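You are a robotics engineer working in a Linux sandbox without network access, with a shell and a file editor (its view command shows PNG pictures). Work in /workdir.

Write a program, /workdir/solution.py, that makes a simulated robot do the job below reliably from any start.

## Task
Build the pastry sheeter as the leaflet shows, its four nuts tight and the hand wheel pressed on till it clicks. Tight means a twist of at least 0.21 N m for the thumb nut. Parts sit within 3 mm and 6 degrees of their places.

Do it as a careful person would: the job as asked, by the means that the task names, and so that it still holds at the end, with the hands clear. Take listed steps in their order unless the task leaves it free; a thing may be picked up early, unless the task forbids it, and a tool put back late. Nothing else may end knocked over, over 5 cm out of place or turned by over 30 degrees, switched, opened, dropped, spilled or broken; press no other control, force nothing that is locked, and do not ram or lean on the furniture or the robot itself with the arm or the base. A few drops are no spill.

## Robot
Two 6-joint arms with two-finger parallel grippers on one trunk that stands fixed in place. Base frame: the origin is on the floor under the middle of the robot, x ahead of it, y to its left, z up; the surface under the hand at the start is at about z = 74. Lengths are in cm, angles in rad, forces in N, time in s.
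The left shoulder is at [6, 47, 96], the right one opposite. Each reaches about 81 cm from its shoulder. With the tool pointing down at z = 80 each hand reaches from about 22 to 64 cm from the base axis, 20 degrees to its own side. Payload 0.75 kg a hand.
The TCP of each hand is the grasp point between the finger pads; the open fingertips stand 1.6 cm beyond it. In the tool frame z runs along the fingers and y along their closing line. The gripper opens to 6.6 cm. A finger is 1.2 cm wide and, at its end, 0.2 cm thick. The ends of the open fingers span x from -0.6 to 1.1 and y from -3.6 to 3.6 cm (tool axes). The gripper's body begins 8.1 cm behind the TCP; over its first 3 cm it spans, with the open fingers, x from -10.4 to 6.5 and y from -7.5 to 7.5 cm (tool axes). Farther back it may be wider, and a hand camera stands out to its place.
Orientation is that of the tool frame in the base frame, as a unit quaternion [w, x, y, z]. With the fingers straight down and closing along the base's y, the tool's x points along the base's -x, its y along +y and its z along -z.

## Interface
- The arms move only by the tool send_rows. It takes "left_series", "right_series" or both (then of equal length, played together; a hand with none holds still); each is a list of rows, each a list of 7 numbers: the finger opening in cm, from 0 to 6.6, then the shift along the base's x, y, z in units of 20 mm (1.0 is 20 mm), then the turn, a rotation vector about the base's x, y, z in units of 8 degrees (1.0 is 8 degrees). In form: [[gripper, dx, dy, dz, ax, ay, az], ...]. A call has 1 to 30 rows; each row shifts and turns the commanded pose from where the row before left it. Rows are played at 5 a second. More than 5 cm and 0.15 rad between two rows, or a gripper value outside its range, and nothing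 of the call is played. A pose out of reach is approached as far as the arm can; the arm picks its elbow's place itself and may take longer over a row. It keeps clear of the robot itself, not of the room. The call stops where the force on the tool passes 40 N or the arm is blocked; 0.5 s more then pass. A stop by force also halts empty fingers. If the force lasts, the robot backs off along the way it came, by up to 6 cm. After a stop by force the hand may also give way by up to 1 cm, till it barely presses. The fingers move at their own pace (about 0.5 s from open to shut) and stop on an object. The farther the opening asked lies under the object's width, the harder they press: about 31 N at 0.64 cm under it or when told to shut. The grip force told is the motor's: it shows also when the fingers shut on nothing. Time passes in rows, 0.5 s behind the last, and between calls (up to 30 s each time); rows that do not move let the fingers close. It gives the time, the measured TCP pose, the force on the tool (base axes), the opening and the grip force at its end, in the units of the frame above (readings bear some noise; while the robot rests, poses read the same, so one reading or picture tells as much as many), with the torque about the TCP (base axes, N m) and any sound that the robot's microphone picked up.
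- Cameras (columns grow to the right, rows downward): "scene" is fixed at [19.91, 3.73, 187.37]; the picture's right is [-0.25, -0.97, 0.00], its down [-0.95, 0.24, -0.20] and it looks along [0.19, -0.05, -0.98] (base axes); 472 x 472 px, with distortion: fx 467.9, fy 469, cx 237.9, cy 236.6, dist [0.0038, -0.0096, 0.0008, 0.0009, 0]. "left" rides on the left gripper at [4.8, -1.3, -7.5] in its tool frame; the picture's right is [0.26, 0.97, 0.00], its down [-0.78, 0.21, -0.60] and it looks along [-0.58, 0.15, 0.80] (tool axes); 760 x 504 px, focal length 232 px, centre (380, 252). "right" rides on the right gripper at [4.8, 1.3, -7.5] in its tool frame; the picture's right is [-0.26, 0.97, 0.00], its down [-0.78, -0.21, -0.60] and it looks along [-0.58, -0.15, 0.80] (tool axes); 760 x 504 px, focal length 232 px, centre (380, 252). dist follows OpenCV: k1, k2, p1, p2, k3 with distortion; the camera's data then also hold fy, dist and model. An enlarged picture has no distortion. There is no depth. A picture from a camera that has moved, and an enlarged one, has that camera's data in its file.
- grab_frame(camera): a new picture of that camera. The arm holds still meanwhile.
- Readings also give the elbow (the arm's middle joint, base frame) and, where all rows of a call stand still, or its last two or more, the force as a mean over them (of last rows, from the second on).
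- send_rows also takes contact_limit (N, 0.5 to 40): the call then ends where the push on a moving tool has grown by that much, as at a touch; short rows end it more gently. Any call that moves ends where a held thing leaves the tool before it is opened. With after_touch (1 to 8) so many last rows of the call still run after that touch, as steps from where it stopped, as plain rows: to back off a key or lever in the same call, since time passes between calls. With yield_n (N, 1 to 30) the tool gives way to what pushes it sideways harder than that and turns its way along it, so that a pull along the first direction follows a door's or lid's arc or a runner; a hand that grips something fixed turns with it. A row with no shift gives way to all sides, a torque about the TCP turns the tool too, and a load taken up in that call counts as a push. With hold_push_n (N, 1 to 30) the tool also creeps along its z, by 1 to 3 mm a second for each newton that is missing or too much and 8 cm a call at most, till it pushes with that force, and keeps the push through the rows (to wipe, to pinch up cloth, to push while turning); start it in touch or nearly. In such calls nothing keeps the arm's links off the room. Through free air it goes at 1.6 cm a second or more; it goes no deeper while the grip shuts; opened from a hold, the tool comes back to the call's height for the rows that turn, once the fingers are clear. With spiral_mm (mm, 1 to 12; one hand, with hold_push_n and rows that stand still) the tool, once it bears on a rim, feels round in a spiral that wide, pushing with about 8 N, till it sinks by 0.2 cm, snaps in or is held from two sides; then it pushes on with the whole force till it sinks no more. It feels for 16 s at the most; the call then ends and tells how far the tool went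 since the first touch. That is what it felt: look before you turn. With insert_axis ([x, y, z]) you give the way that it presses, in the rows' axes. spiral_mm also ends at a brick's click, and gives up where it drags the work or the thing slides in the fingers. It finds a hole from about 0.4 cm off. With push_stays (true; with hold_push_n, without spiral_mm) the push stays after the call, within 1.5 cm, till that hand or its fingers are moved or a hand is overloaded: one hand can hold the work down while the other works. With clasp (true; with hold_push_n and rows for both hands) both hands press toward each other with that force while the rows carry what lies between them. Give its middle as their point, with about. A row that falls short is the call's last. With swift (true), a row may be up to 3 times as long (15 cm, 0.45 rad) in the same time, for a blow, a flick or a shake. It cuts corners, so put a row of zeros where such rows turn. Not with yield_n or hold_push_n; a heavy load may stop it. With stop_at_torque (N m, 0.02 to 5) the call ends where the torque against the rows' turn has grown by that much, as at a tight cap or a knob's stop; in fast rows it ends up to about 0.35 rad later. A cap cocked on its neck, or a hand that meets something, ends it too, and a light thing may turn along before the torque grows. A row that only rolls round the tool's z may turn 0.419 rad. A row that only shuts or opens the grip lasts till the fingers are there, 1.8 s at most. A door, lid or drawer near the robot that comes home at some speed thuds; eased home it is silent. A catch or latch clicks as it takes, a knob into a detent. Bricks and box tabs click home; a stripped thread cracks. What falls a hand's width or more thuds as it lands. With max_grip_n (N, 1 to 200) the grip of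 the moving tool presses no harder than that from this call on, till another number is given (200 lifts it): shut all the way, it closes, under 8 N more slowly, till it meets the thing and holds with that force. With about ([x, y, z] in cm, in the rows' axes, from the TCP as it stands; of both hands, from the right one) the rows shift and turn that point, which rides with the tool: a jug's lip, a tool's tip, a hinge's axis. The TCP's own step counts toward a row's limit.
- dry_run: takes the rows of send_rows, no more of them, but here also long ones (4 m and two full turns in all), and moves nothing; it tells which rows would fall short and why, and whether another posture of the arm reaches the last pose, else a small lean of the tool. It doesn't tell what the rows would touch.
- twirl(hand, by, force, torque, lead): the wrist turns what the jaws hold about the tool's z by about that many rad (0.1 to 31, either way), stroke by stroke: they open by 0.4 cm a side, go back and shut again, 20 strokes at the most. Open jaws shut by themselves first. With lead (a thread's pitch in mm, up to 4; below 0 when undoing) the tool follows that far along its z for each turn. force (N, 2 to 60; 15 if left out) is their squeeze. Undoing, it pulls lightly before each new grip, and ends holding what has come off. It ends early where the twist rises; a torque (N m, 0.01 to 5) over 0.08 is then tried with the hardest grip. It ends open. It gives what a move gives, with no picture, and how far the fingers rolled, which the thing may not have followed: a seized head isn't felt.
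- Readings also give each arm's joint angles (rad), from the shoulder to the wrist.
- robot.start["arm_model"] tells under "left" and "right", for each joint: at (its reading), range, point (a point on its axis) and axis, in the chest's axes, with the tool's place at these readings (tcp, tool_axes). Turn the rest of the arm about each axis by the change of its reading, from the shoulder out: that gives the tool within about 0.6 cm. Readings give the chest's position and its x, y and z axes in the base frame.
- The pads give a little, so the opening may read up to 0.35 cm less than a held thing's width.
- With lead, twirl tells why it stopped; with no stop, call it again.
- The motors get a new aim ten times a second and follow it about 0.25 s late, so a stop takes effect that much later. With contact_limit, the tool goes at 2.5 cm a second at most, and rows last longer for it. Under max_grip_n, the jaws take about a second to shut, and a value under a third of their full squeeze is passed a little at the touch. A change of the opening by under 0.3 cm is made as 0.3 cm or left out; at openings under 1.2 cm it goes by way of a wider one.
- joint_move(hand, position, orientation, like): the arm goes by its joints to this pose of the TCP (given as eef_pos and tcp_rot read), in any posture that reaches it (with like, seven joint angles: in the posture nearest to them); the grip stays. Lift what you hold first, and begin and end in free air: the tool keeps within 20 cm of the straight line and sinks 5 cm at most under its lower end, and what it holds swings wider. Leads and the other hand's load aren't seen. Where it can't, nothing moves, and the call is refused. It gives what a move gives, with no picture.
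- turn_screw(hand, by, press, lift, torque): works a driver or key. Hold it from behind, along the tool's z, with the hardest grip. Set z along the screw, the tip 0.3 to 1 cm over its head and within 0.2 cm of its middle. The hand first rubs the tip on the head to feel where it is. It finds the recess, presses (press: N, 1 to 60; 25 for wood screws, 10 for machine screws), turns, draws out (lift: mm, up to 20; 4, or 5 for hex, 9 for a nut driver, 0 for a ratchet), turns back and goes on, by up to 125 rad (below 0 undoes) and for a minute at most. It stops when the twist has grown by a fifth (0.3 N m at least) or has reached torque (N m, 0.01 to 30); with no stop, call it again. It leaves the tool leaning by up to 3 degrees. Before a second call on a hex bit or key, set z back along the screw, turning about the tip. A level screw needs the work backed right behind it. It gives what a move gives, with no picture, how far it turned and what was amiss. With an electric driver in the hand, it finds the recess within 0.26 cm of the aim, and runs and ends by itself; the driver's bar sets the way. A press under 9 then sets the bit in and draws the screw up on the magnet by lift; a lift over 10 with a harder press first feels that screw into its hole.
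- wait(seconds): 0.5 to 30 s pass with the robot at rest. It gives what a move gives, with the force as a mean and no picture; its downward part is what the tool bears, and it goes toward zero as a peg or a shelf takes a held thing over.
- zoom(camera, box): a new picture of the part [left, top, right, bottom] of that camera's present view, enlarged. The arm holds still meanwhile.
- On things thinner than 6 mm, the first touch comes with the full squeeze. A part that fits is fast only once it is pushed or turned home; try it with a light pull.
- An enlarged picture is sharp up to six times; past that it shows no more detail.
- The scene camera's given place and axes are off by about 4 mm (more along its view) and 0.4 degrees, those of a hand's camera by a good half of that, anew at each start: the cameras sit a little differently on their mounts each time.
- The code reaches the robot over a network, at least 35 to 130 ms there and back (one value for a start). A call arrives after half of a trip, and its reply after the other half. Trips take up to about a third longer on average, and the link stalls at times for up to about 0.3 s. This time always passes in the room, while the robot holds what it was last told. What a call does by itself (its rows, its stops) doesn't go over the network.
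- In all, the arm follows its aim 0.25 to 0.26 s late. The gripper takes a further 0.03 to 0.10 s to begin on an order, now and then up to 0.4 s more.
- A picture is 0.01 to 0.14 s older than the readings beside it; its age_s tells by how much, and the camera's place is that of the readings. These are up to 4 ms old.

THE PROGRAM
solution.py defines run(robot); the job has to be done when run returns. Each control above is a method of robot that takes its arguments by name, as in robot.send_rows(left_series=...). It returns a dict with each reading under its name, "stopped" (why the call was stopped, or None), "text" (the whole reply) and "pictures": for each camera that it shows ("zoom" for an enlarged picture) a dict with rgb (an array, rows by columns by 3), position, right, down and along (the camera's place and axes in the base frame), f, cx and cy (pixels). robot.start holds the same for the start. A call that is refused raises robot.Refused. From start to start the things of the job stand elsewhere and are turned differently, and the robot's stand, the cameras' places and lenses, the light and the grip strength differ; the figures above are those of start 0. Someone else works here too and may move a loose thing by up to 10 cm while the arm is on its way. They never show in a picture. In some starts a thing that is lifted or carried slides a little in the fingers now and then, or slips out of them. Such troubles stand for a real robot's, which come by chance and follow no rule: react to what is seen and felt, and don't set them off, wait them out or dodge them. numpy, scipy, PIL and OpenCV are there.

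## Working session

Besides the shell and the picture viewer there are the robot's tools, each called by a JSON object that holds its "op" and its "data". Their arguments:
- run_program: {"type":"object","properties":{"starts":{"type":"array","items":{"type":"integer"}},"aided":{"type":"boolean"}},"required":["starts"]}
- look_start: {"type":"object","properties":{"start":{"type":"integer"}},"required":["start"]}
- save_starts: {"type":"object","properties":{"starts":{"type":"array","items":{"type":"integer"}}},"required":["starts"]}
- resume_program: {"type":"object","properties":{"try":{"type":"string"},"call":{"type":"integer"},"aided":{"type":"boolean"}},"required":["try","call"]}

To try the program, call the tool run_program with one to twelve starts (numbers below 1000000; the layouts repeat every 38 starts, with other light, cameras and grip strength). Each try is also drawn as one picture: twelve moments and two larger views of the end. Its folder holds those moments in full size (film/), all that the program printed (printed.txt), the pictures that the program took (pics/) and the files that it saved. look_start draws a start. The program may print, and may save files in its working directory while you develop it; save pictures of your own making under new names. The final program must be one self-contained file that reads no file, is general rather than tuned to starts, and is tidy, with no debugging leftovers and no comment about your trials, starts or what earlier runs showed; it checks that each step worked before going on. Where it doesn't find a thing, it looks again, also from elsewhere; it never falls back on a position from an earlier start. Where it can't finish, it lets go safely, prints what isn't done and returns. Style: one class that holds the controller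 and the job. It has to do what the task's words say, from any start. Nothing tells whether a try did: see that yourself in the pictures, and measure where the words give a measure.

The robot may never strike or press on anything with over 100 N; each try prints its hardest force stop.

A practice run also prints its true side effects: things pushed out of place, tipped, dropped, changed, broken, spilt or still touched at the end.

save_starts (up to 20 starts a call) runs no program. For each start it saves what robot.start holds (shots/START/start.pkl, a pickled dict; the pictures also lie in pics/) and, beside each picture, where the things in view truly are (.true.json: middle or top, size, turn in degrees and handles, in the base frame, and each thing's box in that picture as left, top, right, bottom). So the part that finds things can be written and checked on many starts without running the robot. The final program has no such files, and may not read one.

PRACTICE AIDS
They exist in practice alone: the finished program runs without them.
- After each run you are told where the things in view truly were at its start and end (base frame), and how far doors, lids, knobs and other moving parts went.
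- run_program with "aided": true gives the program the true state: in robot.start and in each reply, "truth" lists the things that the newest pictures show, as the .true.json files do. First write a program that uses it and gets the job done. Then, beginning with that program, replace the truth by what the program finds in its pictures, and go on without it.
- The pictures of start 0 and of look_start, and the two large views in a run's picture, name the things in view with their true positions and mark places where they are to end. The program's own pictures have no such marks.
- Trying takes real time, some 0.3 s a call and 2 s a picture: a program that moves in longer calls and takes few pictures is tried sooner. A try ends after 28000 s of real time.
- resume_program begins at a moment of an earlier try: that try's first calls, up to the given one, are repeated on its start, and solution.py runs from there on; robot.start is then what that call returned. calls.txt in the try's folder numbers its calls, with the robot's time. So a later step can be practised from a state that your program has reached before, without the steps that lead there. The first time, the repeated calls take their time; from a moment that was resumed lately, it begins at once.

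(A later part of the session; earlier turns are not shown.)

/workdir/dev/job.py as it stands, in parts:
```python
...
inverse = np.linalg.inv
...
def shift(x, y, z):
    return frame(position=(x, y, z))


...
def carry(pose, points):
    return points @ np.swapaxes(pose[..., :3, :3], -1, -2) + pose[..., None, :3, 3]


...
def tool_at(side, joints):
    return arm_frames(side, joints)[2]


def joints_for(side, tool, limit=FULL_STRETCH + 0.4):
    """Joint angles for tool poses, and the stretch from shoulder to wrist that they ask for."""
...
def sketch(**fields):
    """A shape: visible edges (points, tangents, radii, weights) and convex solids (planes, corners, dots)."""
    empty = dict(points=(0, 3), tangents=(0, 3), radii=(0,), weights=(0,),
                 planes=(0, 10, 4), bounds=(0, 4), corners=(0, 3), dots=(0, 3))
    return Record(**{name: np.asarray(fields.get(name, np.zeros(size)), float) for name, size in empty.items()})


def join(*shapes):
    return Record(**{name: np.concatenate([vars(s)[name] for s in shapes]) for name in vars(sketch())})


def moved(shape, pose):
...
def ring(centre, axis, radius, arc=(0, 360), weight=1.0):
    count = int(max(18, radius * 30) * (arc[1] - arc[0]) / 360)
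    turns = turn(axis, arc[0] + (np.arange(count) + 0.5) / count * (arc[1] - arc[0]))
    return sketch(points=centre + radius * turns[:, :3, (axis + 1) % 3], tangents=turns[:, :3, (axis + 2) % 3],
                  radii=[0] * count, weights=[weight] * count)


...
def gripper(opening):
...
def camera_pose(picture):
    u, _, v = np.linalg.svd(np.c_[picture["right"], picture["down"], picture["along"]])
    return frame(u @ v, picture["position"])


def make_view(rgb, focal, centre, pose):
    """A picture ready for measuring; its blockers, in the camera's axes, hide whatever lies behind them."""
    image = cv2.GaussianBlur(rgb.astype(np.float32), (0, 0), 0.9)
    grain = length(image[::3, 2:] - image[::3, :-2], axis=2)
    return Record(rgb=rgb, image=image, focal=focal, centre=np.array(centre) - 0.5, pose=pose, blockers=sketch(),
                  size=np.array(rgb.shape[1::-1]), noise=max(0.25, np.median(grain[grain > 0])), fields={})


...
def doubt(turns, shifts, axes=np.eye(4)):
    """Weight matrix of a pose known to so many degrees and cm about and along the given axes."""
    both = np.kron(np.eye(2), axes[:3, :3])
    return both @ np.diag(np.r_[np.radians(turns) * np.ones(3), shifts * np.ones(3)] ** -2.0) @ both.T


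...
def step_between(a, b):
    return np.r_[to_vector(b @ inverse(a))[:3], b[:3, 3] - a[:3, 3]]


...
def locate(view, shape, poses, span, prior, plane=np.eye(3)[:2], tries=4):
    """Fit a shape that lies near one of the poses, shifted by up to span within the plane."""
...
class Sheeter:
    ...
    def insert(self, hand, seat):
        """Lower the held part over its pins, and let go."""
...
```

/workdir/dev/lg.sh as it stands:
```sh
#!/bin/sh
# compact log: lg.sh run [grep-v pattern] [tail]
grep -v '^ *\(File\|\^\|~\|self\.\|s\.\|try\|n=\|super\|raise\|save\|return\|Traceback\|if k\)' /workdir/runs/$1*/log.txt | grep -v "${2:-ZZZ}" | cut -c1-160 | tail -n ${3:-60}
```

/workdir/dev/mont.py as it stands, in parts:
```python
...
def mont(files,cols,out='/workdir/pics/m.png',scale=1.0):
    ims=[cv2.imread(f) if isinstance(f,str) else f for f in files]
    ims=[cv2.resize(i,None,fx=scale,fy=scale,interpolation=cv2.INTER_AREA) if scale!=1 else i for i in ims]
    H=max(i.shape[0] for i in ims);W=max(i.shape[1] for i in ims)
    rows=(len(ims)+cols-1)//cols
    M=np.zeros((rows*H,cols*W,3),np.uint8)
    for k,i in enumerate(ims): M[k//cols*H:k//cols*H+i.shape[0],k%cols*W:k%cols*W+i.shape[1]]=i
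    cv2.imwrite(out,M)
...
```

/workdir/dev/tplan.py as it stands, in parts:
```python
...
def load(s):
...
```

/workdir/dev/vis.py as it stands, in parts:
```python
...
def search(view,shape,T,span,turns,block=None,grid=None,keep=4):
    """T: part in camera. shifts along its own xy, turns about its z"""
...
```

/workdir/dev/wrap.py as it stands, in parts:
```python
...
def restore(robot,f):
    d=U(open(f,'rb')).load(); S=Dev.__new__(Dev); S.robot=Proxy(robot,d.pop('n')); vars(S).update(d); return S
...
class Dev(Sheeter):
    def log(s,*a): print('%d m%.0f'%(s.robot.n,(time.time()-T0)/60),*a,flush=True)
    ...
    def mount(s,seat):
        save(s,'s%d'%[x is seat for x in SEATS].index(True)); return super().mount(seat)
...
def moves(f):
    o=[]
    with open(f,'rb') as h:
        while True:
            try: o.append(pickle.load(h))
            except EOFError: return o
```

{"op": "run_program", "data": {"starts": [0,5,7,8]}}

```text
start 0: the program ran to its end; ended at 1849 s after 1211 calls; force stops 0; side effects: none; picture: runs/036_start0/film.png
truly, at the start (base frame, cm): sheeter base middle [46.4, 2.0, 81.1], turned -90.0 degrees; black bearing block middle [24.1, 6.8, 76.1], turned 170.0 degrees; black bearing block middle [27.5, -18.5, 76.1], turned 99.0 degrees; red bearing block middle [27.5, -9.6, 76.2], turned 170.0 degrees; red bearing block middle [62.8, -41.9, 76.2], turned -84.0 degrees; white bearing block middle [33.0, -26.7, 75.2], turned -5.0 degrees; white bearing block middle [26.5, -36.3, 75.2], turned -101.0 degrees; long-axle roller middle [27.0, 25.3, 77.0], turned -170.0 degrees; short-axle roller middle [34.2, 28.1, 77.0], turned -170.0 degrees; steel dough bed middle [46.6, 26.9, 75.4], turned -75.0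 degrees; yellow dough guide middle [59.3, -9.4, 74.9], turned 37.0 degrees; steel dough bed middle [55.3, 29.3, 75.4], turned -75.0 degrees; yellow dough guide middle [50.7, -19.7, 74.9], turned -93.0 degrees; bridge plate middle [41.5, -34.4, 75.5], turned -91.0 degrees; thumb nut middle [32.5, 3.3, 74.7], turned -97.0 degrees; thumb nut middle [41.5, -12.7, 74.7], turned -153.0 degrees
truly, at the end (base frame, cm): sheeter base middle [46.4, 2.0, 81.1], turned -90.0 degrees; black bearing block middle [46.6, 10.8, 77.5], turned 89.0 degrees; black bearing block middle [46.3, -6.9, 77.5], turned -91.0 degrees; red bearing block middle [46.3, -6.8, 81.8], turned -91.0 degrees; red bearing block middle [46.6, 10.8, 81.8], turned -91.0 degrees; white bearing block middle [46.4, -6.7, 85.2], turned 90.0 degrees; white bearing block middle [46.6, 10.8, 85.2], turned 89.0 degrees; long-axle roller middle [46.5, 0.7, 79.6], turned -1.0 degrees; short-axle roller middle [46.5, 2.1, 83.9], turned -1.0 degrees; steel dough bed middle [41.0, 2.0, 81.2], turned -90.0 degrees; yellow dough guide middle [41.0, 7.9, 82.4], turned -90.0 degrees; steel dough bed middle [52.0, 1.9, 81.2], turned -91.0 degrees; yellow dough guide middle [40.9, -4.0, 82.4], turned -90.0 degrees; bridge plate middle [46.4, 2.0, 87.9], turned -91.0 degrees; thumb nut middle [43.6, -6.8, 87.7], turned 165.0 degrees; thumb nut middle [49.3, 10.8, 87.7], turned -22.0 degrees

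start 5: the program ran to its end; ended at 279 s after 194 calls; force stops 0; side effects: none; picture: runs/036_start5/film.png
truly, at the start (base frame, cm): sheeter base middle [42.0, -17.5, 81.1], turned -90.0 degrees; black bearing block middle [56.6, -29.9, 76.1], turned -155.0 degrees; black bearing block middle [27.0, -42.1, 76.1], turned -73.0 degrees; red bearing block middle [37.2, -31.5, 76.2], turned -89.0 degrees; red bearing block middle [25.0, -30.5, 76.2], turned 132.0 degrees; white bearing block middle [31.4, -50.4, 75.2], turned 179.0 degrees; white bearing block middle [27.8, -58.7, 75.2], turned -93.0 degrees; long-axle roller middle [26.6, 11.1, 77.0], turned 177.0 degrees; short-axle roller middle [34.3, 12.2, 77.0], turned 177.0 degrees; steel dough bed middle [45.6, 10.6, 75.4], turned -80.0 degrees; yellow dough guide middle [57.6, -38.3, 74.9], turned 85.0 degrees; steel dough bed middle [54.5, 12.1, 75.4], turned -80.0 degrees; yellow dough guide middle [64.4, -45.0, 74.9], turned 27.0 degrees; bridge plate middle [40.5, -45.0, 75.5], turned -90.0 degrees; thumb nut middle [29.6, -5.0, 74.7], turned 128.0 degrees; thumb nut middle [50.7, -1.1, 74.7], turned 69.0 degrees
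truly, at the end (base frame, cm): sheeter base middle [42.0, -17.5, 81.1], turned -90.0 degrees; black bearing block middle [56.6, -29.9, 76.1], turned -155.0 degrees; black bearing block middle [27.0, -42.1, 76.1], turned -73.0 degrees; red bearing block middle [37.2, -31.5, 76.2], turned -89.0 degrees; red bearing block middle [25.0, -30.5, 76.2], turned 132.0 degrees; white bearing block middle [31.4, -50.4, 75.2], turned 179.0 degrees; white bearing block middle [27.8, -58.7, 75.2], turned -93.0 degrees; long-axle roller middle [26.6, 11.1, 77.0], turned 177.0 degrees; short-axle roller middle [34.3, 12.2, 77.0], turned 177.0 degrees; steel dough bed middle [47.6, -17.4, 81.2], turned -90.0 degrees; yellow dough guide middle [57.6, -38.3, 74.9], turned 85.0 degrees; steel dough bed middle [46.0, -0.3, 75.2], turned 1.0 degrees; yellow dough guide middle [64.4, -45.0, 74.9], turned 27.0 degrees; bridge plate middle [40.5, -45.0, 75.5], turned -90.0 degrees; thumb nut middle [29.6, -5.0, 74.7], turned 128.0 degrees; thumb nut middle [50.8, -1.2, 74.8], turned 70.0 degrees

start 7: the program ran to its end; ended at 2321 s after 1393 calls; force stops 1, the hardest at 40 N; side effects: none; picture: runs/036_start7/film.png
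truly, at the start (base frame, cm): sheeter base middle [49.1, 2.0, 81.1], turned 87.0 degrees; black bearing block middle [31.6, -18.4, 76.1], turned -96.0 degrees; black bearing block middle [35.2, -25.5, 76.1], turned -70.0 degrees; red bearing block middle [45.8, -13.2, 76.2], turned -101.0 degrees; red bearing block middle [34.9, -32.6, 76.2], turned -79.0 degrees; white bearing block middle [33.1, -37.5, 75.2], turned -91.0 degrees; white bearing block middle [38.7, -43.7, 75.2], turned -85.0 degrees; long-axle roller middle [32.6, 24.6, 77.0], turned -172.0 degrees; short-axle roller middle [39.9, 27.2, 77.0], turned -172.0 degrees; steel dough bed middle [52.0, 22.7, 75.4], turned -82.0 degrees; yellow dough guide middle [55.5, -14.9, 74.9], turned 160.0 degrees; steel dough bed middle [60.9, 24.0, 75.4], turned -82.0 degrees; yellow dough guide middle [54.2, -26.9, 74.9], turned -148.0 degrees; bridge plate middle [45.5, -30.0, 75.5], turned -90.0 degrees; thumb nut middle [29.5, 0.8, 74.7], turned 96.0 degrees; thumb nut middle [34.7, 5.4, 74.7], turned 52.0 degrees
truly, at the end (base frame, cm): sheeter base middle [49.1, 1.9, 81.1], turned 87.0 degrees; black bearing block middle [48.6, -6.8, 77.5], turned 87.0 degrees; black bearing block middle [49.6, 10.8, 77.5], turned 87.0 degrees; red bearing block middle [48.7, -6.9, 81.8], turned -93.0 degrees; red bearing block middle [49.7, 10.7, 81.8], turned -93.0 degrees; white bearing block middle [48.7, -6.8, 85.2], turned 87.0 degrees; white bearing block middle [49.7, 10.7, 85.2], turned 86.0 degrees; long-axle roller middle [49.2, 3.3, 79.6], turned 177.0 degrees; short-axle roller middle [49.2, 1.9, 83.9], turned -3.0 degrees; steel dough bed middle [43.6, 2.3, 81.2], turned -93.0 degrees; yellow dough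 guide middle [54.3, -4.3, 82.4], turned 87.0 degrees; steel dough bed middle [54.7, 1.5, 81.2], turned -93.0 degrees; yellow dough guide middle [55.0, 7.6, 82.4], turned -92.0 degrees; bridge plate middle [49.1, 1.9, 87.9], turned -93.0 degrees; thumb nut middle [46.8, 10.9, 87.7], turned -128.0 degrees; thumb nut middle [52.4, 10.6, 87.7], turned -4.0 degrees

start 8: the program ran to its end; ended at 1467 s after 1033 calls; force stops 0; side effects: sh nut1 on the floor; picture: runs/036_start8/film.png
truly, at the start (base frame, cm): sheeter base middle [40.9, -2.5, 81.1], turned -90.0 degrees; black bearing block middle [56.0, -4.9, 76.1], turned 37.0 degrees; black bearing block middle [27.7, -23.0, 76.1], turned -87.0 degrees; red bearing block middle [27.4, -27.7, 76.2], turned -87.0 degrees; red bearing block middle [28.5, -18.1, 76.2], turned 102.0 degrees; white bearing block middle [28.1, -37.3, 75.2], turned -76.0 degrees; white bearing block middle [28.1, -43.1, 75.2], turned -81.0 degrees; long-axle roller middle [27.3, 22.6, 77.0], turned -171.0 degrees; short-axle roller middle [34.5, 25.3, 77.0], turned -171.0 degrees; steel dough bed middle [46.9, 25.8, 75.4], turned -79.0 degrees; yellow dough guide middle [51.7, -20.6, 74.9], turned 175.0 degrees; steel dough bed middle [55.7, 27.6, 75.4], turned -79.0 degrees; yellow dough guide middle [57.1, -22.7, 74.9], turned -153.0 degrees; bridge plate middle [40.2, -31.5, 75.5], turned -81.0 degrees; thumb nut middle [45.9, 14.0, 74.7], turned -51.0 degrees; thumb nut middle [23.6, -4.0, 74.7], turned 30.0 degrees
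truly, at the end (base frame, cm): sheeter base middle [40.9, -2.5, 81.1], turned -90.0 degrees; black bearing block middle [40.9, 6.4, 77.5], turned 90.0 degrees; black bearing block middle [40.9, -11.3, 77.5], turned -90.0 degrees; red bearing block middle [40.9, 6.4, 81.8], turned 90.0 degrees; red bearing block middle [40.9, -11.3, 81.8], turned -90.0 degrees; white bearing block middle [40.9, 6.2, 85.2], turned -90.0 degrees; white bearing block middle [40.9, -11.3, 85.2], turned 91.0 degrees; long-axle roller middle [40.9, -4.1, 79.6], turned -180.0 degrees; short-axle roller middle [40.9, -2.6, 84.0], turned 0.0 degrees; steel dough bed middle [46.3, -2.4, 81.2], turned 90.0 degrees; yellow dough guide middle [35.4, -8.6, 82.4], turned 90.0 degrees; steel dough bed middle [35.4, -2.4, 81.2], turned -90.0 degrees; yellow dough guide middle [35.3, 3.4, 82.4], turned -90.0 degrees; bridge plate middle [40.8, -2.5, 87.9], turned 90.0 degrees; thumb nut middle [38.1, -11.3, 87.7], turned -24.0 degrees; thumb nut middle [43.8, 5.9, 88.6], turned 55.0 degrees
```

```bash
cd /workdir; cat > dev/ev.sh <<'EOF'
#!/bin/sh
for d in /workdir/runs/$1*; do echo "== $(basename $d)"; grep 'trouble\|HEARD\|STOP\|SHORT\|SEEK\|DONE\|FAILED\|Error' $d/log.txt | grep -v 'sank and bears\|raise ' | sed 's/send_rows stopped in//' | cut -c1-${2:-120} | uniq -c | sed 's/^ *1 *//' | head -${3:-30}; done
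EOF
sh dev/ev.sh 036
```

```text
== 036_start0
813 SEEK [ 3.7  1.1 -5.8] [ 2.1 -2.   0.1]
HEARD 815 heard: thud
trouble: the thumb nut is not on its seat
853 SEEK [-3.  -0.8 -6.2] [ 0.1 -0.3 -0.1]
1012 SEEK [-1.7  1.5 -6.4] [-0.6 -0.6  0.1]
      7 trouble: no thumb nut is within reach
RuntimeError: no thumb nut is within reach
1211 m64 FAILED cpu 106
== 036_start5
      2 trouble: the dough bed is not where it was
      5 trouble: no dough bed is within reach
RuntimeError: no dough bed is within reach
194 m6 FAILED cpu 122
== 036_start7
113 SEEK [ -0.3   0.2 -10.4] [-0.1  0.4  0.1]
198 SEEK [-1.1  0.2 -6.1] [ 0.2  0.  -0.4]
trouble: the long-axle roller is not in the fingers
STOP 301  row 1 (left hand): the held thing left the tool; the commanded pose is now the measured o
trouble: stopped in row 1 (left hand): the held thing left the tool; the commanded pose is now the measured one
391 SEEK [ -2.    1.6 -48.7] [-0.8 -1.  -0.1]
503 SEEK [ -1.6   1.1 -29.3] [-0.7 -0.6 -0.6]
601 SEEK [-3.3 -0.4 -7.7] [-1.  -1.5  0. ]
991 SEEK [-0.7 -0.1 -5.6] [ 0.2 -0.1 -0.1]
STOP 1005  row 9 (right hand): the force on the tool passed its limit at 40 N (the readings are from
trouble: stopped in row 9 (right hand): the force on the tool passed its limit at 40 N (the readings are from after the 
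1386 SEEK [-1.5 -9.5 -1.5] [0.3 1.5 1.5]
HEARD 1387 heard: snap
1387 SEEK [ -1.8 -13.3   2. ] [1.5 0.1 2.3]
1393 m76 DONE cpu 118
== 036_start8
260 SEEK [ -1.3  -0.6 -63.6] [-1.2 -0.1  0. ]
438 SEEK [ -1.2  -1.5 -30.1] [ 0.2 -0.1  0.8]
STOP 456  row 6 (right hand): the held thing left the tool; the commanded pose is now the measured 
trouble: stopped in row 6 (right hand): the held thing left the tool; the commanded pose is now the measured one
STOP 480  row 4 (right hand): the held thing left the tool; the commanded pose is now the measured 
trouble: stopped in row 4 (right hand): the held thing left the tool; the commanded pose is now the measured one
543 SEEK [ -0.2   0.5 -29.9] [-1.1  0.1 -0. ]
HEARD 605 heard: thud
HEARD 606 heard: thud, thud
trouble: the thumb nut is not on its seat
962 SEEK [ 0.5 -3.3 -7.8] [-1.2  0.1  0.3]
      7 trouble: no thumb nut is within reach
RuntimeError: no thumb nut is within reach
1033 m41 FAILED cpu 114
```

```bash
cd /workdir; grep ' plan ' runs/036_start7/log.txt | awk '{printf "%s %s %s | ", $1,$2,$4}' | cut -c1-1100; echo; sed -n '/^ *79[0-9] \|^ *80[0-9] \|^ *81[0-9] /p' runs/036_start0/log.txt | tail -22| cut -c1-130; echo; sed -n '/^ *59[0-9] \|^ *60[0-9] /p' runs/036_start8/log.txt | cut -c1-130
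```

```text
57 m2 dough | 67 m2 dough | 82 m2 dough | 100 m3 dough | 116 m3 dough | 131 m4 dough | 139 m4 dough | 155 m4 dough | 169 m4 dough | 183 m5 dough | 201 m5 black | 220 m6 black | 228 m6 black | 243 m6 black | 260 m7 black | 272 m7 black | 289 m7 long-axle | 315 m8 long-axle | 326 m8 long-axle | 338 m8 red | 351 m9 red | 359 m9 red | 376 m9 red | 395 m10 red | 410 m10 red | 429 m11 short-axle | 443 m11 short-axle | 458 m12 white | 471 m12 white | 479 m12 white | 492 m12 white | 506 m13 white | 525 m14 white | 540 m14 bridge | 556 m14 bridge | 570 m15 thumb | 588 m15 thumb | 715 m27 thumb | 730 m27 thumb | 965 m45 thumb | 981 m45 thumb | 1122 m55 thumb | 1134 m55 thumb | 1336 m72 hand | 1353 m73 hand | 1361 m73 hand | 1376 m73 hand | 

    791 slide [-1.1 -1.8 -2.4] F[ -2.  -0. -10.] d53.0
791 m40 plan thumb nut 0s cost 2.2 right +0.0/-5 
    795 sight thumb nut sc 0.62 n 91 mm[-0.1 -0.4 -1.9] deg[-0.1 -0.1  6. ]
    796 slide [-0.5 -0.4  0.5] F[-3. -2.  4.] d55.4
    797 sight thumb nut sc 0.59 n 93 mm[-0.  -0.   0.2] deg[-0.1 -0.1  0. ]
    798 settle 1 mm[-0.5 -0.3 -0.3] deg[ 0.2 -0.1 -0. ]
    799 slide [-1.1 -0.5 -0.8] F[-0. -1.  5.] d55.4
    800 settle 1 mm[-0.3 -0.5 -0.2] deg[ 0.2 -0.1 -0.2]
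    801 shut 2.68
    802 slide [-0.3 -0.1 -1.9] F[ 0. -1. -8.] d55.5
    803 feel thumb nut sc 0.56 n 71 mm[ 0.9 -0.5 -0.3] deg[-0.1 -2.2 -0. ]
803 m40 plan thumb nut 0s cost 0.4 right -0.0/-7 
    808 sight_base base sc 0.57 n 60 mm[0.1 0.  0.2] deg[-0. -0. -0.]
    809 feel thumb nut sc 0.59 n 71 mm[ 0.6 -0.  -0.4] deg[ 0.4 -1.7 -0. ]
    810 slide [-0.2  0.8 -2.5] F[19. 21.  0.] d54.4
    811 settle 1 mm[-0.  -0.7 -0.3] deg[-0.2 -0.1 -0.3]
    812 slide [ 1.1 -0.3  3.6] F[ 7.  9. 13.] d54.0
    813 SEEK [ 3.7  1.1 -5.8] [ 2.1 -2.   0.1]
    816 check_seated thumb nut sc 0.28 n 89 mm[ 0.5  2.  -5. ] deg[-1.  -1.2  0. ]
816 m41 RECOVER [2.64, 3.44]
    817 slide [ 1.9  2.5 10.4] F[-9. -9. -8.] d55.9

    590 settle 3 mm[-0.4  0.7 -0.1] deg[-0.1  0.1 -0.2]
    591 shut 2.66
    592 slide [ 0.1 -0.3 -2.9] F[ 2.  4. -8.] d47.3
    593 feel thumb nut sc 0.50 n 68 mm[ 2.7  0.2 -2.1] deg[-0.2 -3.9 -0. ]
593 m15 plan thumb nut 0s cost 0.3 right -0.2/+1 
    597 sight_base base sc 0.70 n 86 mm[ 0.6  0.5 -0.1] deg[-0.  0.  0.]
    598 feel thumb nut sc 0.54 n 69 mm[ 0.8 -0.1 -1. ] deg[-0.1 -1.2 -0. ]
    599 slide [-1.1  0.5 -3.3] F[-18. -16.  -5.] d54.4
    603 settle 4 mm[ 0.6 -0.2  1.1] deg[ 0.1  0.3 -0.2]
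    604 slide [0.3 0.  2.9] F[ 6.  6. 10.] d53.9
    607 check_seated thumb nut sc 0.19 n 93 mm[ 5.  -3.9  2.8] deg[-1.5 -3.2 -0. ]
607 m16 RECOVER [2.63, 3.37]
    608 slide [-0.5 -0.9 -4.8] F[-7. -7. -9.] d56.6
```

```bash
cd /workdir; ls runs/036_start8/ov | grep '^059\|^060'; ls runs/036_start0/ov | grep '^080\|^081'; cat dev/mont.py; sh dev/lg.sh 036_start5 'slide\|settle\|sight_base' 32
```

```text
0593_feel.jpg
0597_sight_base.jpg
0598_feel.jpg
0607_check_seated.jpg
0803_feel.jpg
0808_sight_base.jpg
0809_feel.jpg
0816_check_seated.jpg
import sys,cv2,numpy as np,glob
def mont(files,cols,out='/workdir/pics/m.png',scale=1.0):
    ims=[cv2.imread(f) if isinstance(f,str) else f for f in files]
    ims=[cv2.resize(i,None,fx=scale,fy=scale,interpolation=cv2.INTER_AREA) if scale!=1 else i for i in ims]
    H=max(i.shape[0] for i in ims);W=max(i.shape[1] for i in ims)
    rows=(len(ims)+cols-1)//cols
    M=np.zeros((rows*H,cols*W,3),np.uint8)
    for k,i in enumerate(ims): M[k//cols*H:k//cols*H+i.shape[0],k%cols*W:k%cols*W+i.shape[1]]=i
    cv2.imwrite(out,M)
if __name__=='__main__':
    mont(sys.argv[3:],int(sys.argv[1]),scale=float(sys.argv[2]))
109 m5 plan dough bed 0s cost 7.3 right -1.5/+20 
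    115 sight dough bed sc 0.42 n 195 mm[ 1.4 -2.7 -0.4] deg[ 0.1  0.1 -0.6]
    117 sight dough bed sc 0.39 n 177 mm[ 0.5 -0.1  0.7] deg[0.2 0.  0.1]
trouble: the dough bed is not where it was
117 m5 RECOVER [6.42, 6.42]
129 m5 survey brpl(40,-45) loro(27,12)?1 shro(34,12) hawh(51,-55) rebl(37,-32) rebl(25,-31) blbl(27,-42) blbl(57,-30) whbl(31,-51) whbl(28,-59) dogu(58,-39) dog
131 m5 plan dough bed 3s cost 17.7 right -1.5/+20~ via [ 49. -42.  74.] table
    134 sight dough bed sc 0.43 n 202 mm[4.7 2.2 1.4] deg[-0.1 -0.3 -0.9]
    136 sight dough bed sc 0.37 n 190 mm[ 0.6  0.2 -0.5] deg[ 0.2 -0.2 -0.3]
trouble: the dough bed is not where it was
136 m5 RECOVER [6.42, 6.42]
148 m5 survey brpl(40,-45) loro(27,12)?1 shro(34,12) hawh(51,-55) rebl(37,-32) rebl(25,-31) blbl(27,-42) blbl(57,-30) whbl(31,-51) whbl(28,-59) dogu(58,-39) dog
150 m5 plan dough bed 1s None
trouble: no dough bed is within reach
150 m5 RECOVER [6.42, 6.42]
159 m6 survey brpl(40,-45) loro(27,12)?1 shro(34,12) hawh(51,-55) rebl(37,-32) rebl(25,-31) blbl(27,-42) blbl(57,-30) whbl(31,-51) whbl(28,-59) dogu(58,-39) dog
161 m6 plan dough bed 1s None
trouble: no dough bed is within reach
161 m6 RECOVER [6.42, 6.42]
170 m6 survey brpl(40,-45) loro(27,12)?1 shro(34,12) hawh(51,-55) rebl(37,-32) rebl(25,-31) blbl(27,-42) blbl(57,-30) whbl(31,-51) whbl(28,-59) dogu(58,-39) dog
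172 m6 plan dough bed 1s None
trouble: no dough bed is within reach
172 m6 RECOVER [6.42, 6.42]
181 m6 survey brpl(40,-45) loro(27,12)?1 shro(34,12) hawh(51,-55) rebl(37,-32) rebl(25,-31) blbl(27,-42) blbl(57,-30) whbl(31,-51) whbl(28,-59) dogu(58,-39) dog
183 m6 plan dough bed 1s None
trouble: no dough bed is within reach
183 m6 RECOVER [6.42, 6.42]
192 m6 survey brpl(40,-45) loro(27,12)?1 shro(34,12) hawh(51,-55) rebl(37,-32) rebl(25,-31) blbl(27,-42) blbl(57,-30) whbl(31,-51) whbl(28,-59) dogu(58,-39) dog
194 m6 plan dough bed 1s None
trouble: no dough bed is within reach
RuntimeError: no dough bed is within reach
194 m6 FAILED cpu 122
```

```bash
cd /workdir; python3 dev/mont.py 3 0.7 runs/036_start8/ov/059[378]* runs/036_start0/ov/080[89]* runs/036_start5/ov/0117*;  grep -B7 'check_seated thumb' runs/036_start[078]/log.txt | grep 'slide\|SEEK\|check\|feel' | cut -d' ' -f5- | awk '/feel/{f=$0} /slide/{s=$0} /SEEK/{k=$0} /check/{print f "\n     " s " " k " -> " $6,$9,$10,$11,$12,$13,$14,$15,$16; k=""}' | cut -c1-170
```

```text
501 feel thumb nut sc 0.67 n 65 mm[-0.1  0.   0. ] deg[ 0.   0.3 -0. ]
     504 slide [ 0.7  0.5 -0.4] F[ 6.  5. 10.] d55.6  -> 0.67 mm[-0.5 0.2 0.5] deg[-0.9 -0.6 0. ] 
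809 feel thumb nut sc 0.59 n 71 mm[ 0.6 -0.  -0.4] deg[ 0.4 -1.7 -0. ]
     812 slide [ 1.1 -0.3  3.6] F[ 7.  9. 13.] d54.0 813 SEEK [ 3.7  1.1 -5.8] [ 2.1 -2.   0.1] -> 0.28 mm[ 0.5 2. -5. ] deg[-1. -1.2 0.
848 feel thumb nut sc 0.60 n 69 mm[ 0.2  0.  -0. ] deg[ 0.1 -0.6 -0. ]
     852 slide [1.6 0.9 4.7] F[ 3.  3. 13.] d54.1 853 SEEK [-3.  -0.8 -6.2] [ 0.1 -0.3 -0.1] -> 0.66 mm[-0.6 -0.6 -0.5] deg[-1.5 1.3 -0. ] 
1008 feel thumb nut sc 0.62 n 67 mm[-0.  -0.   0.1] deg[-0.1  0.3 -0. ]
     1011 slide [ 0.5 -0.6  3.9] F[ 9. -8. 13.] d53.6 1012 SEEK [-1.7  1.5 -6.4] [-0.6 -0.6  0.1] -> 0.61 mm[-1.7 -0.5 -0.6] deg[ 0.1 2.6 -0. ]
593 feel thumb nut sc 0.54 n 70 mm[-0.1  0.   0.2] deg[-0.   0.2  0. ]
     600 slide [0.8 0.2 3.5] F[ 7. -5. 11.] d54.1 601 SEEK [-3.3 -0.4 -7.7] [-1.  -1.5  0. ] -> 0.63 mm[-0.7 1.1 -1. ] deg[ 1.3 0.1 -0.
735 feel thumb nut sc 0.71 n 70 mm[ 0.4  0.  -0.5] deg[-0.1 -0.5 -0. ]
     739 slide [ 0.5 -0.5  1. ] F[ 2. -3.  5.] d55.1  -> 0.68 mm[-0.6 -0.5 0.2] deg[-0.2 -0.6 0. ] 
986 feel thumb nut sc 0.56 n 68 mm[ 0.5 -0.1 -0.4] deg[-0.3 -1.5 -0. ]
     990 slide [ 0.1 -0.2  5.4] F[ 9.  7. 13.] d53.8 991 SEEK [-0.7 -0.1 -5.6] [ 0.2 -0.1 -0.1] -> 0.58 mm[ 0.2 1.2 -0.2] deg[ 1.8 0.5 -0.
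1139 feel thumb nut sc 0.59 n 66 mm[ 0.2 -0.1 -0.2] deg[-0.3 -0.2 -0. ]
     1142 slide [0.2 0.3 0.2] F[2. 2. 5.] d55.0  -> 0.59 mm[-0.4 0.3 1.1] deg[ 0.7 1.5 -0. ]
598 feel thumb nut sc 0.54 n 69 mm[ 0.8 -0.1 -1. ] deg[-0.1 -1.2 -0. ]
     604 slide [0.3 0.  2.9] F[ 6.  6. 10.] d53.9  -> 0.19 mm[ 5. -3.9 2.8] deg[-1.5 -3.2 -0. ]
639 feel thumb nut sc 0.57 n 72 mm[ 0.3 -0.  -0.4] deg[-0.1 -0.8  0. ]
     647 slide [0.8 1.1 0.6] F[15. 15. -1.] d52.8  -> 0.57 mm[0.3 0.6 0.2] deg[-1.1 -0.7 -0. ] 
805 feel thumb nut sc 0.64 n 67 mm[ 0.   0.  -0.1] deg[-0.   0.1  0. ]
     809 slide [ 0.6 -0.7  1.2] F[ 11. -17.   4.] d55.6  -> 0.61 mm[ 0.2 -0.1 0.8] deg[-0.7 0.2 0. ]
958 feel thumb nut sc 0.75 n 67 mm[-0.  -0.1  0.3] deg[-0.1 -0.1  0. ]
     961 slide [ 0.7 -0.4  4.3] F[-1.  1.  8.] d51.4 962 SEEK [ 0.5 -3.3 -7.8] [-1.2  0.1  0.3] -> 0.42 mm[4.7 2.6 3. ] deg[-0.9 0.6 -0. ]
```

View /workdir/pics/m.png

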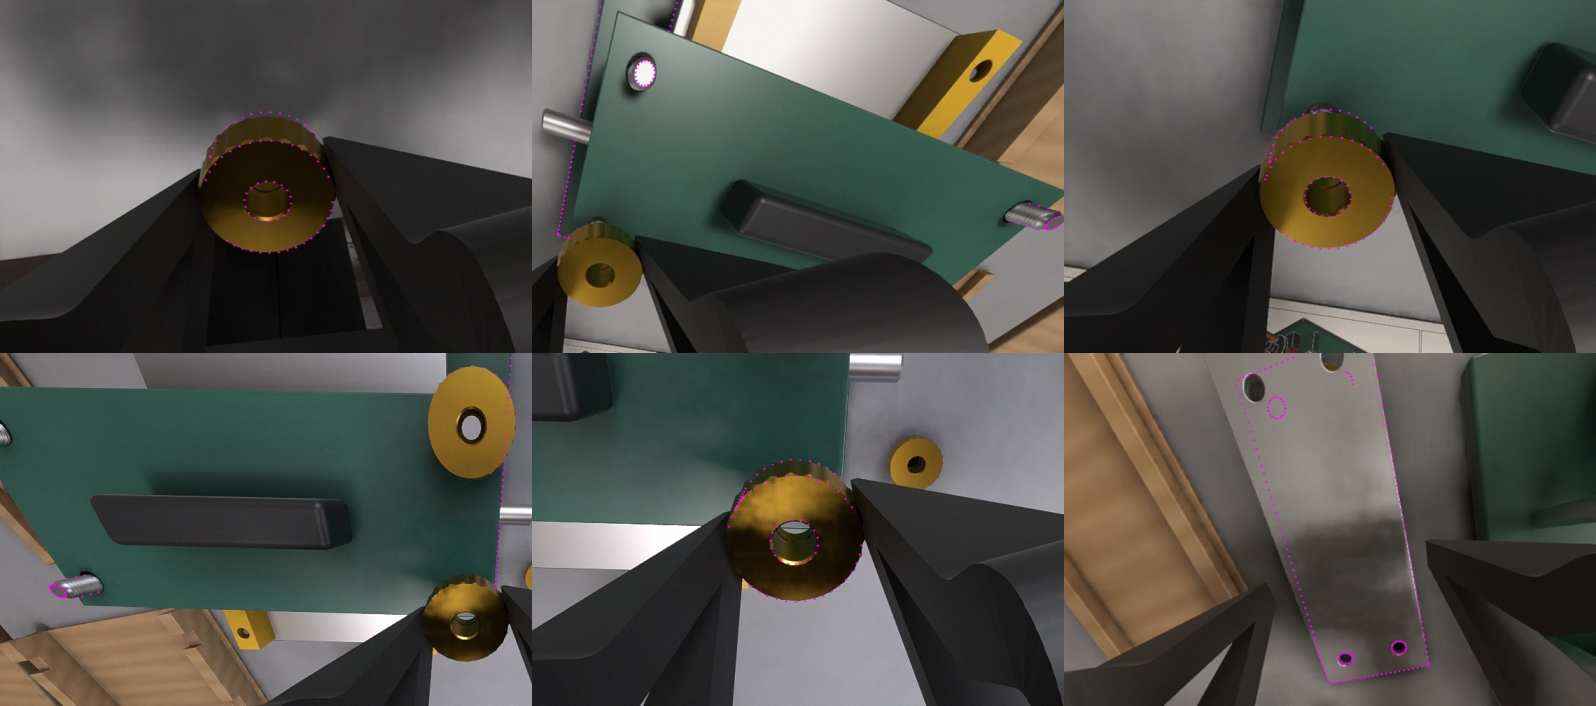

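```bash
cd /workdir; for s in 0 7 8; do grep 'feel thumb' runs/036_start$s/log.txt | awk '{printf "%s %s %s%s%s%s%s%s%s%s%s", $1,$6,$9,$10" ",$11" ",$12" ",$13" ",$14" ",$15" ",$16, (NR%2?" | ":"\n")}'; done; grep 'survey' runs/036_start5/log.txt | head -1 | cut -c150-; grep 'plan\|check' runs/036_start5/log.txt | head -8; ls runs/036_start8/pics | sed -n '150,153p'; du -sh runs; df -h . | tail -1
```

```text
496 0.77 mm[1.4 -0.1 0.2] deg[ 0.3 -0.6 0. | 501 0.67 mm[-0.10. 0. ] deg[ 0. 0.3 -0.
803 0.56 mm[0.9 -0.5 -0.3] deg[-0.1 -2.2 -0. ] | 809 0.59 mm[0.6 -0. -0.4] deg[ 0.4 -1.7 -0.
842 0.59 mm[1.4 -0.1 -0.7] deg[-0.1 -3.3 -0. ] | 848 0.60 mm[0.2 0. -0. ] deg[ 0.1 -0.6
981 0.67 mm[-0.6-1.1 0.2] deg[-0.1 -0.8 0. ]  | 986 0.84 mm[0. -0. -0.1] deg[-0.2 0.1 0. ]
1003 0.65 mm[-0.-0.2 -0.6] deg[ 0.1 -2.2 0. ] | 1008 0.62 mm[-0.-0. 0.1] deg[-0.1 0.3 -0. ] 
588 0.52 mm[3.4 0.5 -2.7] deg[ 0.4 -5.1 0. | 593 0.54 mm[-0.10. 0.2] deg[-0. 0.2 0. ] 
730 0.72 mm[0.60.5 0.7] deg[-0.1 -0.5 -0. ]  | 735 0.71 mm[0.4 0. -0.5] deg[-0.1 -0.5 -0. ]
981 0.54 mm[1.1 -1.5 0.2] deg[-0.1 -1.3 0. ] | 986 0.56 mm[0.5 -0.1 -0.4] deg[-0.3 -1.5 -0. ]
1134 0.54 mm[0.4 -1.8 0.4] deg[-0.7 -0.1 -0. ] | 1139 0.59 mm[0.2 -0.1 -0.2] deg[-0.3 -0.2 -0. ]
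593 0.50 mm[2.7 0.2 -2.1] deg[-0.2 -3.9 -0. ] | 598 0.54 mm[0.8 -0.1 -1. ] deg[-0.1 -1.2 -0.
634 0.65 mm[0.7 0.2 -0.4] deg[ 0.3 -0.8 0. | 639 0.57 mm[0.3 -0. -0.4] deg[-0.1 -0.8 0. ]
800 0.58 mm[1.3 -0.1 -0.5] deg[-0.2 -1. -0. ] | 805 0.64 mm[0. 0. -0.1] deg[-0. 0.1 0. ]
952 0.65 mm[0.3 -0.3 0.4] deg[ 0.1 -1.1 0. | 958 0.75 mm[-0.-0.1 0.3] deg[-0.1 -0.1 0. ] 
-51) whbl(28,-59) dogu(58,-39) dogu(64,-45) thnu(27,-22) thnu(30,-5) thnu(57,-12) thnu(51,-1)
52 m3 plan dough bed 58s cost 18.5 left +6.0/-20 via [30.  0. 86.] +1.5/-20
62 m3 plan dough bed 1s cost 7.4 left +6.0/-20 via [30.  0. 86.] +0.0/-30
76 m4 plan dough bed 0s cost 1.0 right +0.0/-30 
    88 check_seated dough bed sc 0.84 n 206 mm[ 0.   0.  -0.4] deg[-0.1 -0.2  0.1]
88 m4 plan dough bed 3s cost 20.9 left +0.0/+20 via [46. -0. 74.] table
100 m4 plan dough bed 1s cost 14.2 left +0.1/+20 via [46. -0. 74.] table
109 m5 plan dough bed 0s cost 7.3 right -1.5/+20 
131 m5 plan dough bed 3s cost 17.7 right -1.5/+20~ via [ 49. -42.  74.] table
1063_zoom.png
1064_zoom.json
1064_zoom.png
1065_zoom.json
1.1G	runs
/dev/vda        252G  2.6G   79G   4% /
```

```bash
cd /workdir; grep -h -A8 'thumb nut' shots/8/pics/000_scene.true.json | tr -d ' \n' | cut -c1-200; echo; sed -n '592,600p' runs/036_start8/calls.txt | cut -c1-150; ls runs/036_start8/pics | grep png | sort -n | tr '\n' ' ' | cut -c1-200; ls runs/036_start8/pics | wc -l; cat runs/036_start8/pics/1064_zoom.json | tr -d ' \n' | cut -c1-500; grep -c zoom runs/036_start8/calls.txt
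```

```text
{"time_s":0.0,"things":[{"name":"sheeterbase","centre":[40.9,-2.5,81.1],"size":[22.0,18.0,14.3],"yaw":-90.0,"tilt":0,"foot_top_z":[74.0,88.3],"box":[194,158,295,234]},{"name":"blackbearingblock","cent

592 809.9 s send_rows
593 810.0 s zoom
594 812.2 s send_rows
595 817.1 s send_rows
596 818.5 s send_rows
597 818.5 s zoom
598 818.8 s zoom
599 820.0 s send_rows
600 821.0 s send_rows
000_left.png 000_right.png 000_scene.png 006_scene.png 007_zoom.png 008_zoom.png 009_zoom.png 010_zoom.png 011_zoom.png 012_zoom.png 013_zoom.png 014_zoom.png 017_zoom.png 022_zoom.png 027_zoom.png 03
506
{"position":[14.89,-10.21,182.75],"right":[0.3461,-0.9382,0.0],"down":[-0.9236,-0.3407,-0.1756],"along":[0.1647,0.0608,-0.9845],"f":1269.5,"cx":241.6,"cy":673.2,"age_s":0.056}
239
```

```bash
cd /workdir; cat > dev/views.py <<'EOF'
import sys,glob,re; sys.path.insert(0,'/workdir/dev')
from wrap import *
@functools.lru_cache
def picmap(run):
    calls=[int(l.split()[0]) for l in open(f'/workdir/runs/{run}/calls.txt') if l.rstrip().endswith('zoom')]
    files=sorted(glob.glob(f'/workdir/runs/{run}/pics/*_zoom.png'),key=lambda f:int(os.path.basename(f).split('_')[0]))
    return dict(zip(calls[-len(files):],files))
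def state(run,n):
    F=sorted(glob.glob(f'/workdir/runs/{run}/state_*')); f=[f for f in F if int(os.path.basename(f)[6:10])<=n][-1:] or F[:1]
    return restore(Record(start=None,Refused=None),f[0])
def get_view(run,n,width):
    s=state(run,n); f=picmap(run)[n]; p=json.load(open(f[:-3]+'json')); C=camera_pose(p)
    M=[m for m in moves(f'/workdir/runs/{run}/moves.pkl') if m['n']<n][-1]; h=s.hands[M['side']=='right']
    tool=tool_at(h.side,joints_for(h.side,C@inverse(h.mount),60.5)[0]+h.offsets)
    v=make_view(cv2.imread(f)[:,:,::-1],p['f'],(p['cx'],p['cy']),tool@h.mount@h.skew); v.tool=tool; v.s=s; v.h=h
    g=gripper(width); v.blockers=moved(sketch(planes=g.planes[-4:]-(0,0,0,.15),bounds=g.bounds[-4:]),inverse(v.pose)@tool); return v
def calls_of(run,pat): return [int(l.split()[0]) for l in open(f'/workdir/runs/{run}/log.txt') if re.search(pat,l)]
EOF
python3 - <<'EOF'
import json
print([t['size'] for t in json.load(open('/workdir/shots/8/pics/000_scene.true.json'))['things'] if 'nut' in t['name']])
import sys; sys.path.insert(0,'/workdir/dev')
from views import *
from mont import mont
ims=[]
for run,ns in (('036_start7',(588,730)),('036_start8',(593,)),('036_start0',(842,))):
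    for n in ns:
        m=[k for k in calls_of(run,'sight thumb') if k<n][-1]
        for k,w in ((m,'sight'),(n,'feel')):
            im=cv2.imread(f'/workdir/runs/{run}/ov/{k:04d}_{w}.jpg'); y,x=np.nonzero((im[...,0]>170)&(im[...,2]>170)&(im[...,1]<90)); c=((x.min()+x.max())/2,(y.min()+y.max())/2); r=int(np.ptp(y)*.6)
            ims.append(cv2.resize(cv2.getRectSubPix(im,(2*r,2*r),c),(400,400),interpolation=cv2.INTER_CUBIC))
mont(ims,4)
EOF
```

```text
[[2.8, 2.8, 1.5], [2.8, 2.8, 1.5]]
```

View /workdir/pics/m.png

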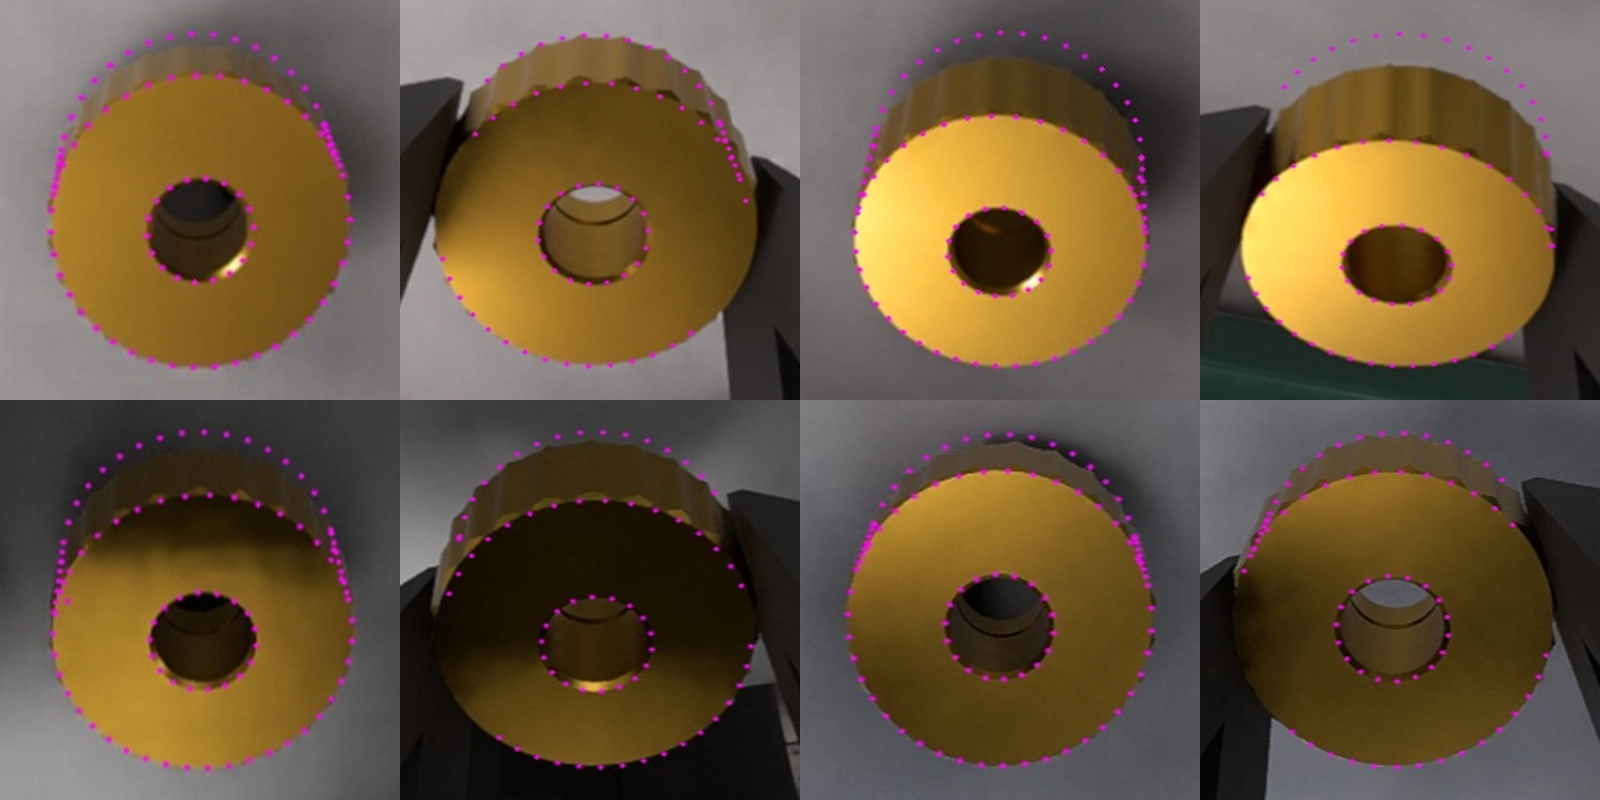

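```bash
cd /workdir; cat > /tmp/t.py <<'EOF'
import sys; sys.path.insert(0,'/workdir/dev')
from views import *
from mont import mont
def nut(x): return join(rod((0,0,0),2,x[0],(x[1],1.5)),ring((0,0,1.5),2,x[2],weight=2))
V=[]; x=np.array([1.37,.5,.49])
for run in ('036_start0','036_start7','036_start8'):
    for n in calls_of(run,'feel thumb')[::2]:
        v=get_view(run,n,2.7); P=shift(*(carry(v.tool,PAD[None])[0]-(0,0,1.15)))
        f=_l=job.locate(v,nut(x),P[None],.9,doubt(.5,.5)); V.append((v,f.pose,P))
def sc(x,out=False):
    F=[fit(v,nut(x),T,doubt((3,3,1),.3),(12,7,4,3,3)) for v,T,P in V]
    return F if out else np.mean([f.score for f in F])
b=sc(x)
for st in (.04,.02,.01,.005):
    for i in (1,2):
        for sg in (1,-1):
            while True:
                y=x.copy(); y[i]+=sg*st; c=sc(y)
                if c>b: x,b=y,c
                else: break
print(x,b)
for f,(v,T,P) in zip(sc(x,True),V): d=step_between(P,f.pose); R=v.tool[:3,:3].T; print('%.2f'%f.score,(R@d[3:]*10).round(1),np.degrees(R@d[:3]).round(1))
EOF
python3 /tmp/t.py; cat runs/036*/log.txt | python3 -c "
import sys,re,collections,numpy as np
D=collections.defaultdict(list); prev=''; new=False
for l in sys.stdin:
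    if ' shut ' in l: new=True
    m=re.match(r' *\d+ (feel|check_seated) (.{9}) sc (\S+) n \d+ mm\[(.*)\] deg\[(.*)\]',l)
    if m and (new or m[1]!='feel'): D[m[1],m[2]].append([float(m[3]),*map(float,m[4].split()),*map(float,m[5].split())]); new=False
for k,v in sorted(D.items()): v=np.array(v); print(k,len(v),'sc %.2f min %.2f z %.1f'%(np.median(v[:,0]),v[:,0].min(),np.median(v[:,3])),np.median(abs(v[:,1:]),0).round(1),abs(v[:,1:]).max(0).round(1))
"
```

```text
[1.37 0.48 0.48] 0.7320321884192494
0.93 [-1.  -0.  -1.2] [-0.3  0.1  0.1]
0.70 [ 0.8 -0.3 -1.3] [1.1 1.  0.1]
0.74 [ 0.4 -0.1 -0.8] [0.2 0.3 0. ]
0.67 [ 1.  -0.3 -0.8] [0.8 1.9 0.2]
0.69 [ 1.4  0.4 -1.2] [-0.7  0.6 -0.1]
0.70 [-0.3  0.3 -0.3] [-0.3  0.7 -0. ]
0.91 [-0.5  0.4  0.2] [-0.5  0.1  0.1]
0.63 [ 0.2 -0.3 -0.5] [-0.6  0.8 -0.1]
0.70 [ 0.1 -0.5  0.6] [ 0.7  0.8 -0.2]
0.74 [ 0.6  0.  -0.6] [ 0.7  0.8 -0.1]
0.74 [ 0.2  0.1 -1. ] [ 0.2  0.7 -0. ]
0.75 [-0.  -0.   0.6] [ 0.5  0.1 -0.4]
0.63 [ 1.5 -0.2 -1.8] [1.3 0.6 0.4]
('check_seated', 'black blo') 6 sc 0.59 min 0.53 z -0.7 [0.7 0.8 0.6 0.6 0.5 0.2] [1.9 1.5 1.6 0.8 1.5 0.5]
('check_seated', 'bridge pl') 3 sc 0.69 min 0.64 z 0.1 [0.  0.8 0.1 0.2 0.2 0.3] [0.  0.8 1.1 0.3 0.2 0.4]
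('check_seated', 'dough bed') 7 sc 0.81 min 0.78 z -0.4 [0.2 0.4 0.6 0.2 0.2 0.1] [1.9 0.6 0.8 0.5 0.7 0.3]
('check_seated', 'dough gui') 6 sc 0.78 min 0.74 z -0.3 [0.6 0.8 0.6 0.4 0.3 0.2] [1.2 1.1 0.9 1.3 0.4 0.9]
('check_seated', 'long-axle') 3 sc 0.70 min 0.58 z 0.1 [0.9 0.1 0.1 0.  0.8 0.1] [2.4 0.4 0.4 0.  1.  0.3]
('check_seated', 'red block') 6 sc 0.69 min 0.60 z 1.3 [1.3 0.8 1.3 0.6 1.7 0.3] [2.  1.3 2.2 0.9 2.5 0.7]
('check_seated', 'short-axl') 3 sc 0.66 min 0.64 z 0.3 [1.  0.4 0.3 0.  0.6 0.2] [1.3 0.5 0.5 0.  0.7 0.3]
('check_seated', 'thumb nut') 12 sc 0.60 min 0.19 z 0.2 [0.6 0.6 0.7 1.  0.6 0. ] [5.  3.9 5.  1.8 3.2 0. ]
('check_seated', 'white blo') 6 sc 0.79 min 0.66 z 0.3 [0.6 0.6 0.4 0.5 0.4 0.2] [0.8 0.9 1.2 0.8 0.8 0.9]
('feel', 'black blo') 8 sc 0.60 min 0.53 z 0.3 [0.3 0.3 0.3 0.6 0.2 0.2] [ 0.5 12.7  4.1 22.4  1.1  0.7]
('feel', 'bridge pl') 3 sc 0.65 min 0.65 z 0.0 [0.1 0.3 0.1 0.3 0.1 0.1] [0.2 0.3 0.4 0.4 0.1 0.3]
('feel', 'dough bed') 9 sc 0.75 min 0.63 z 0.0 [0.2 0.7 0.1 0.2 0.2 0. ] [1.1 1.7 0.6 0.4 0.3 0.3]
('feel', 'dough gui') 8 sc 0.69 min 0.66 z 0.3 [0.2 0.4 0.5 0.2 0.2 0.2] [0.9 0.5 1.1 0.9 0.3 1.2]
('feel', 'hand whee') 2 sc 0.59 min 0.47 z 0.4 [0.2 0.2 0.4 0.  0.4 0.2] [0.2 0.3 0.8 0.  0.8 0.2]
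('feel', 'long-axle') 3 sc 0.65 min 0.62 z 0.1 [0.7 0.2 0.4 0.  0.5 0. ] [1.7 0.6 0.7 0.  1.2 0. ]
('feel', 'red block') 9 sc 0.73 min 0.65 z 0.2 [0.3 0.4 0.2 0.3 0.2 0.2] [1.7 1.1 0.6 0.8 1.5 0.5]
('feel', 'short-axl') 3 sc 0.63 min 0.52 z -0.1 [0.3 0.1 0.1 0.  0.3 0.1] [0.6 0.2 0.4 0.  0.3 0.1]
('feel', 'thumb nut') 13 sc 0.59 min 0.50 z -0.3 [0.9 0.3 0.4 0.1 1.1 0. ] [3.4 1.8 2.7 0.7 5.1 0. ]
('feel', 'white blo') 10 sc 0.74 min 0.54 z -0.1 [0.4 0.7 0.3 0.8 0.7 0.4] [1.4 1.4 1.1 2.1 1.8 1.4]
```

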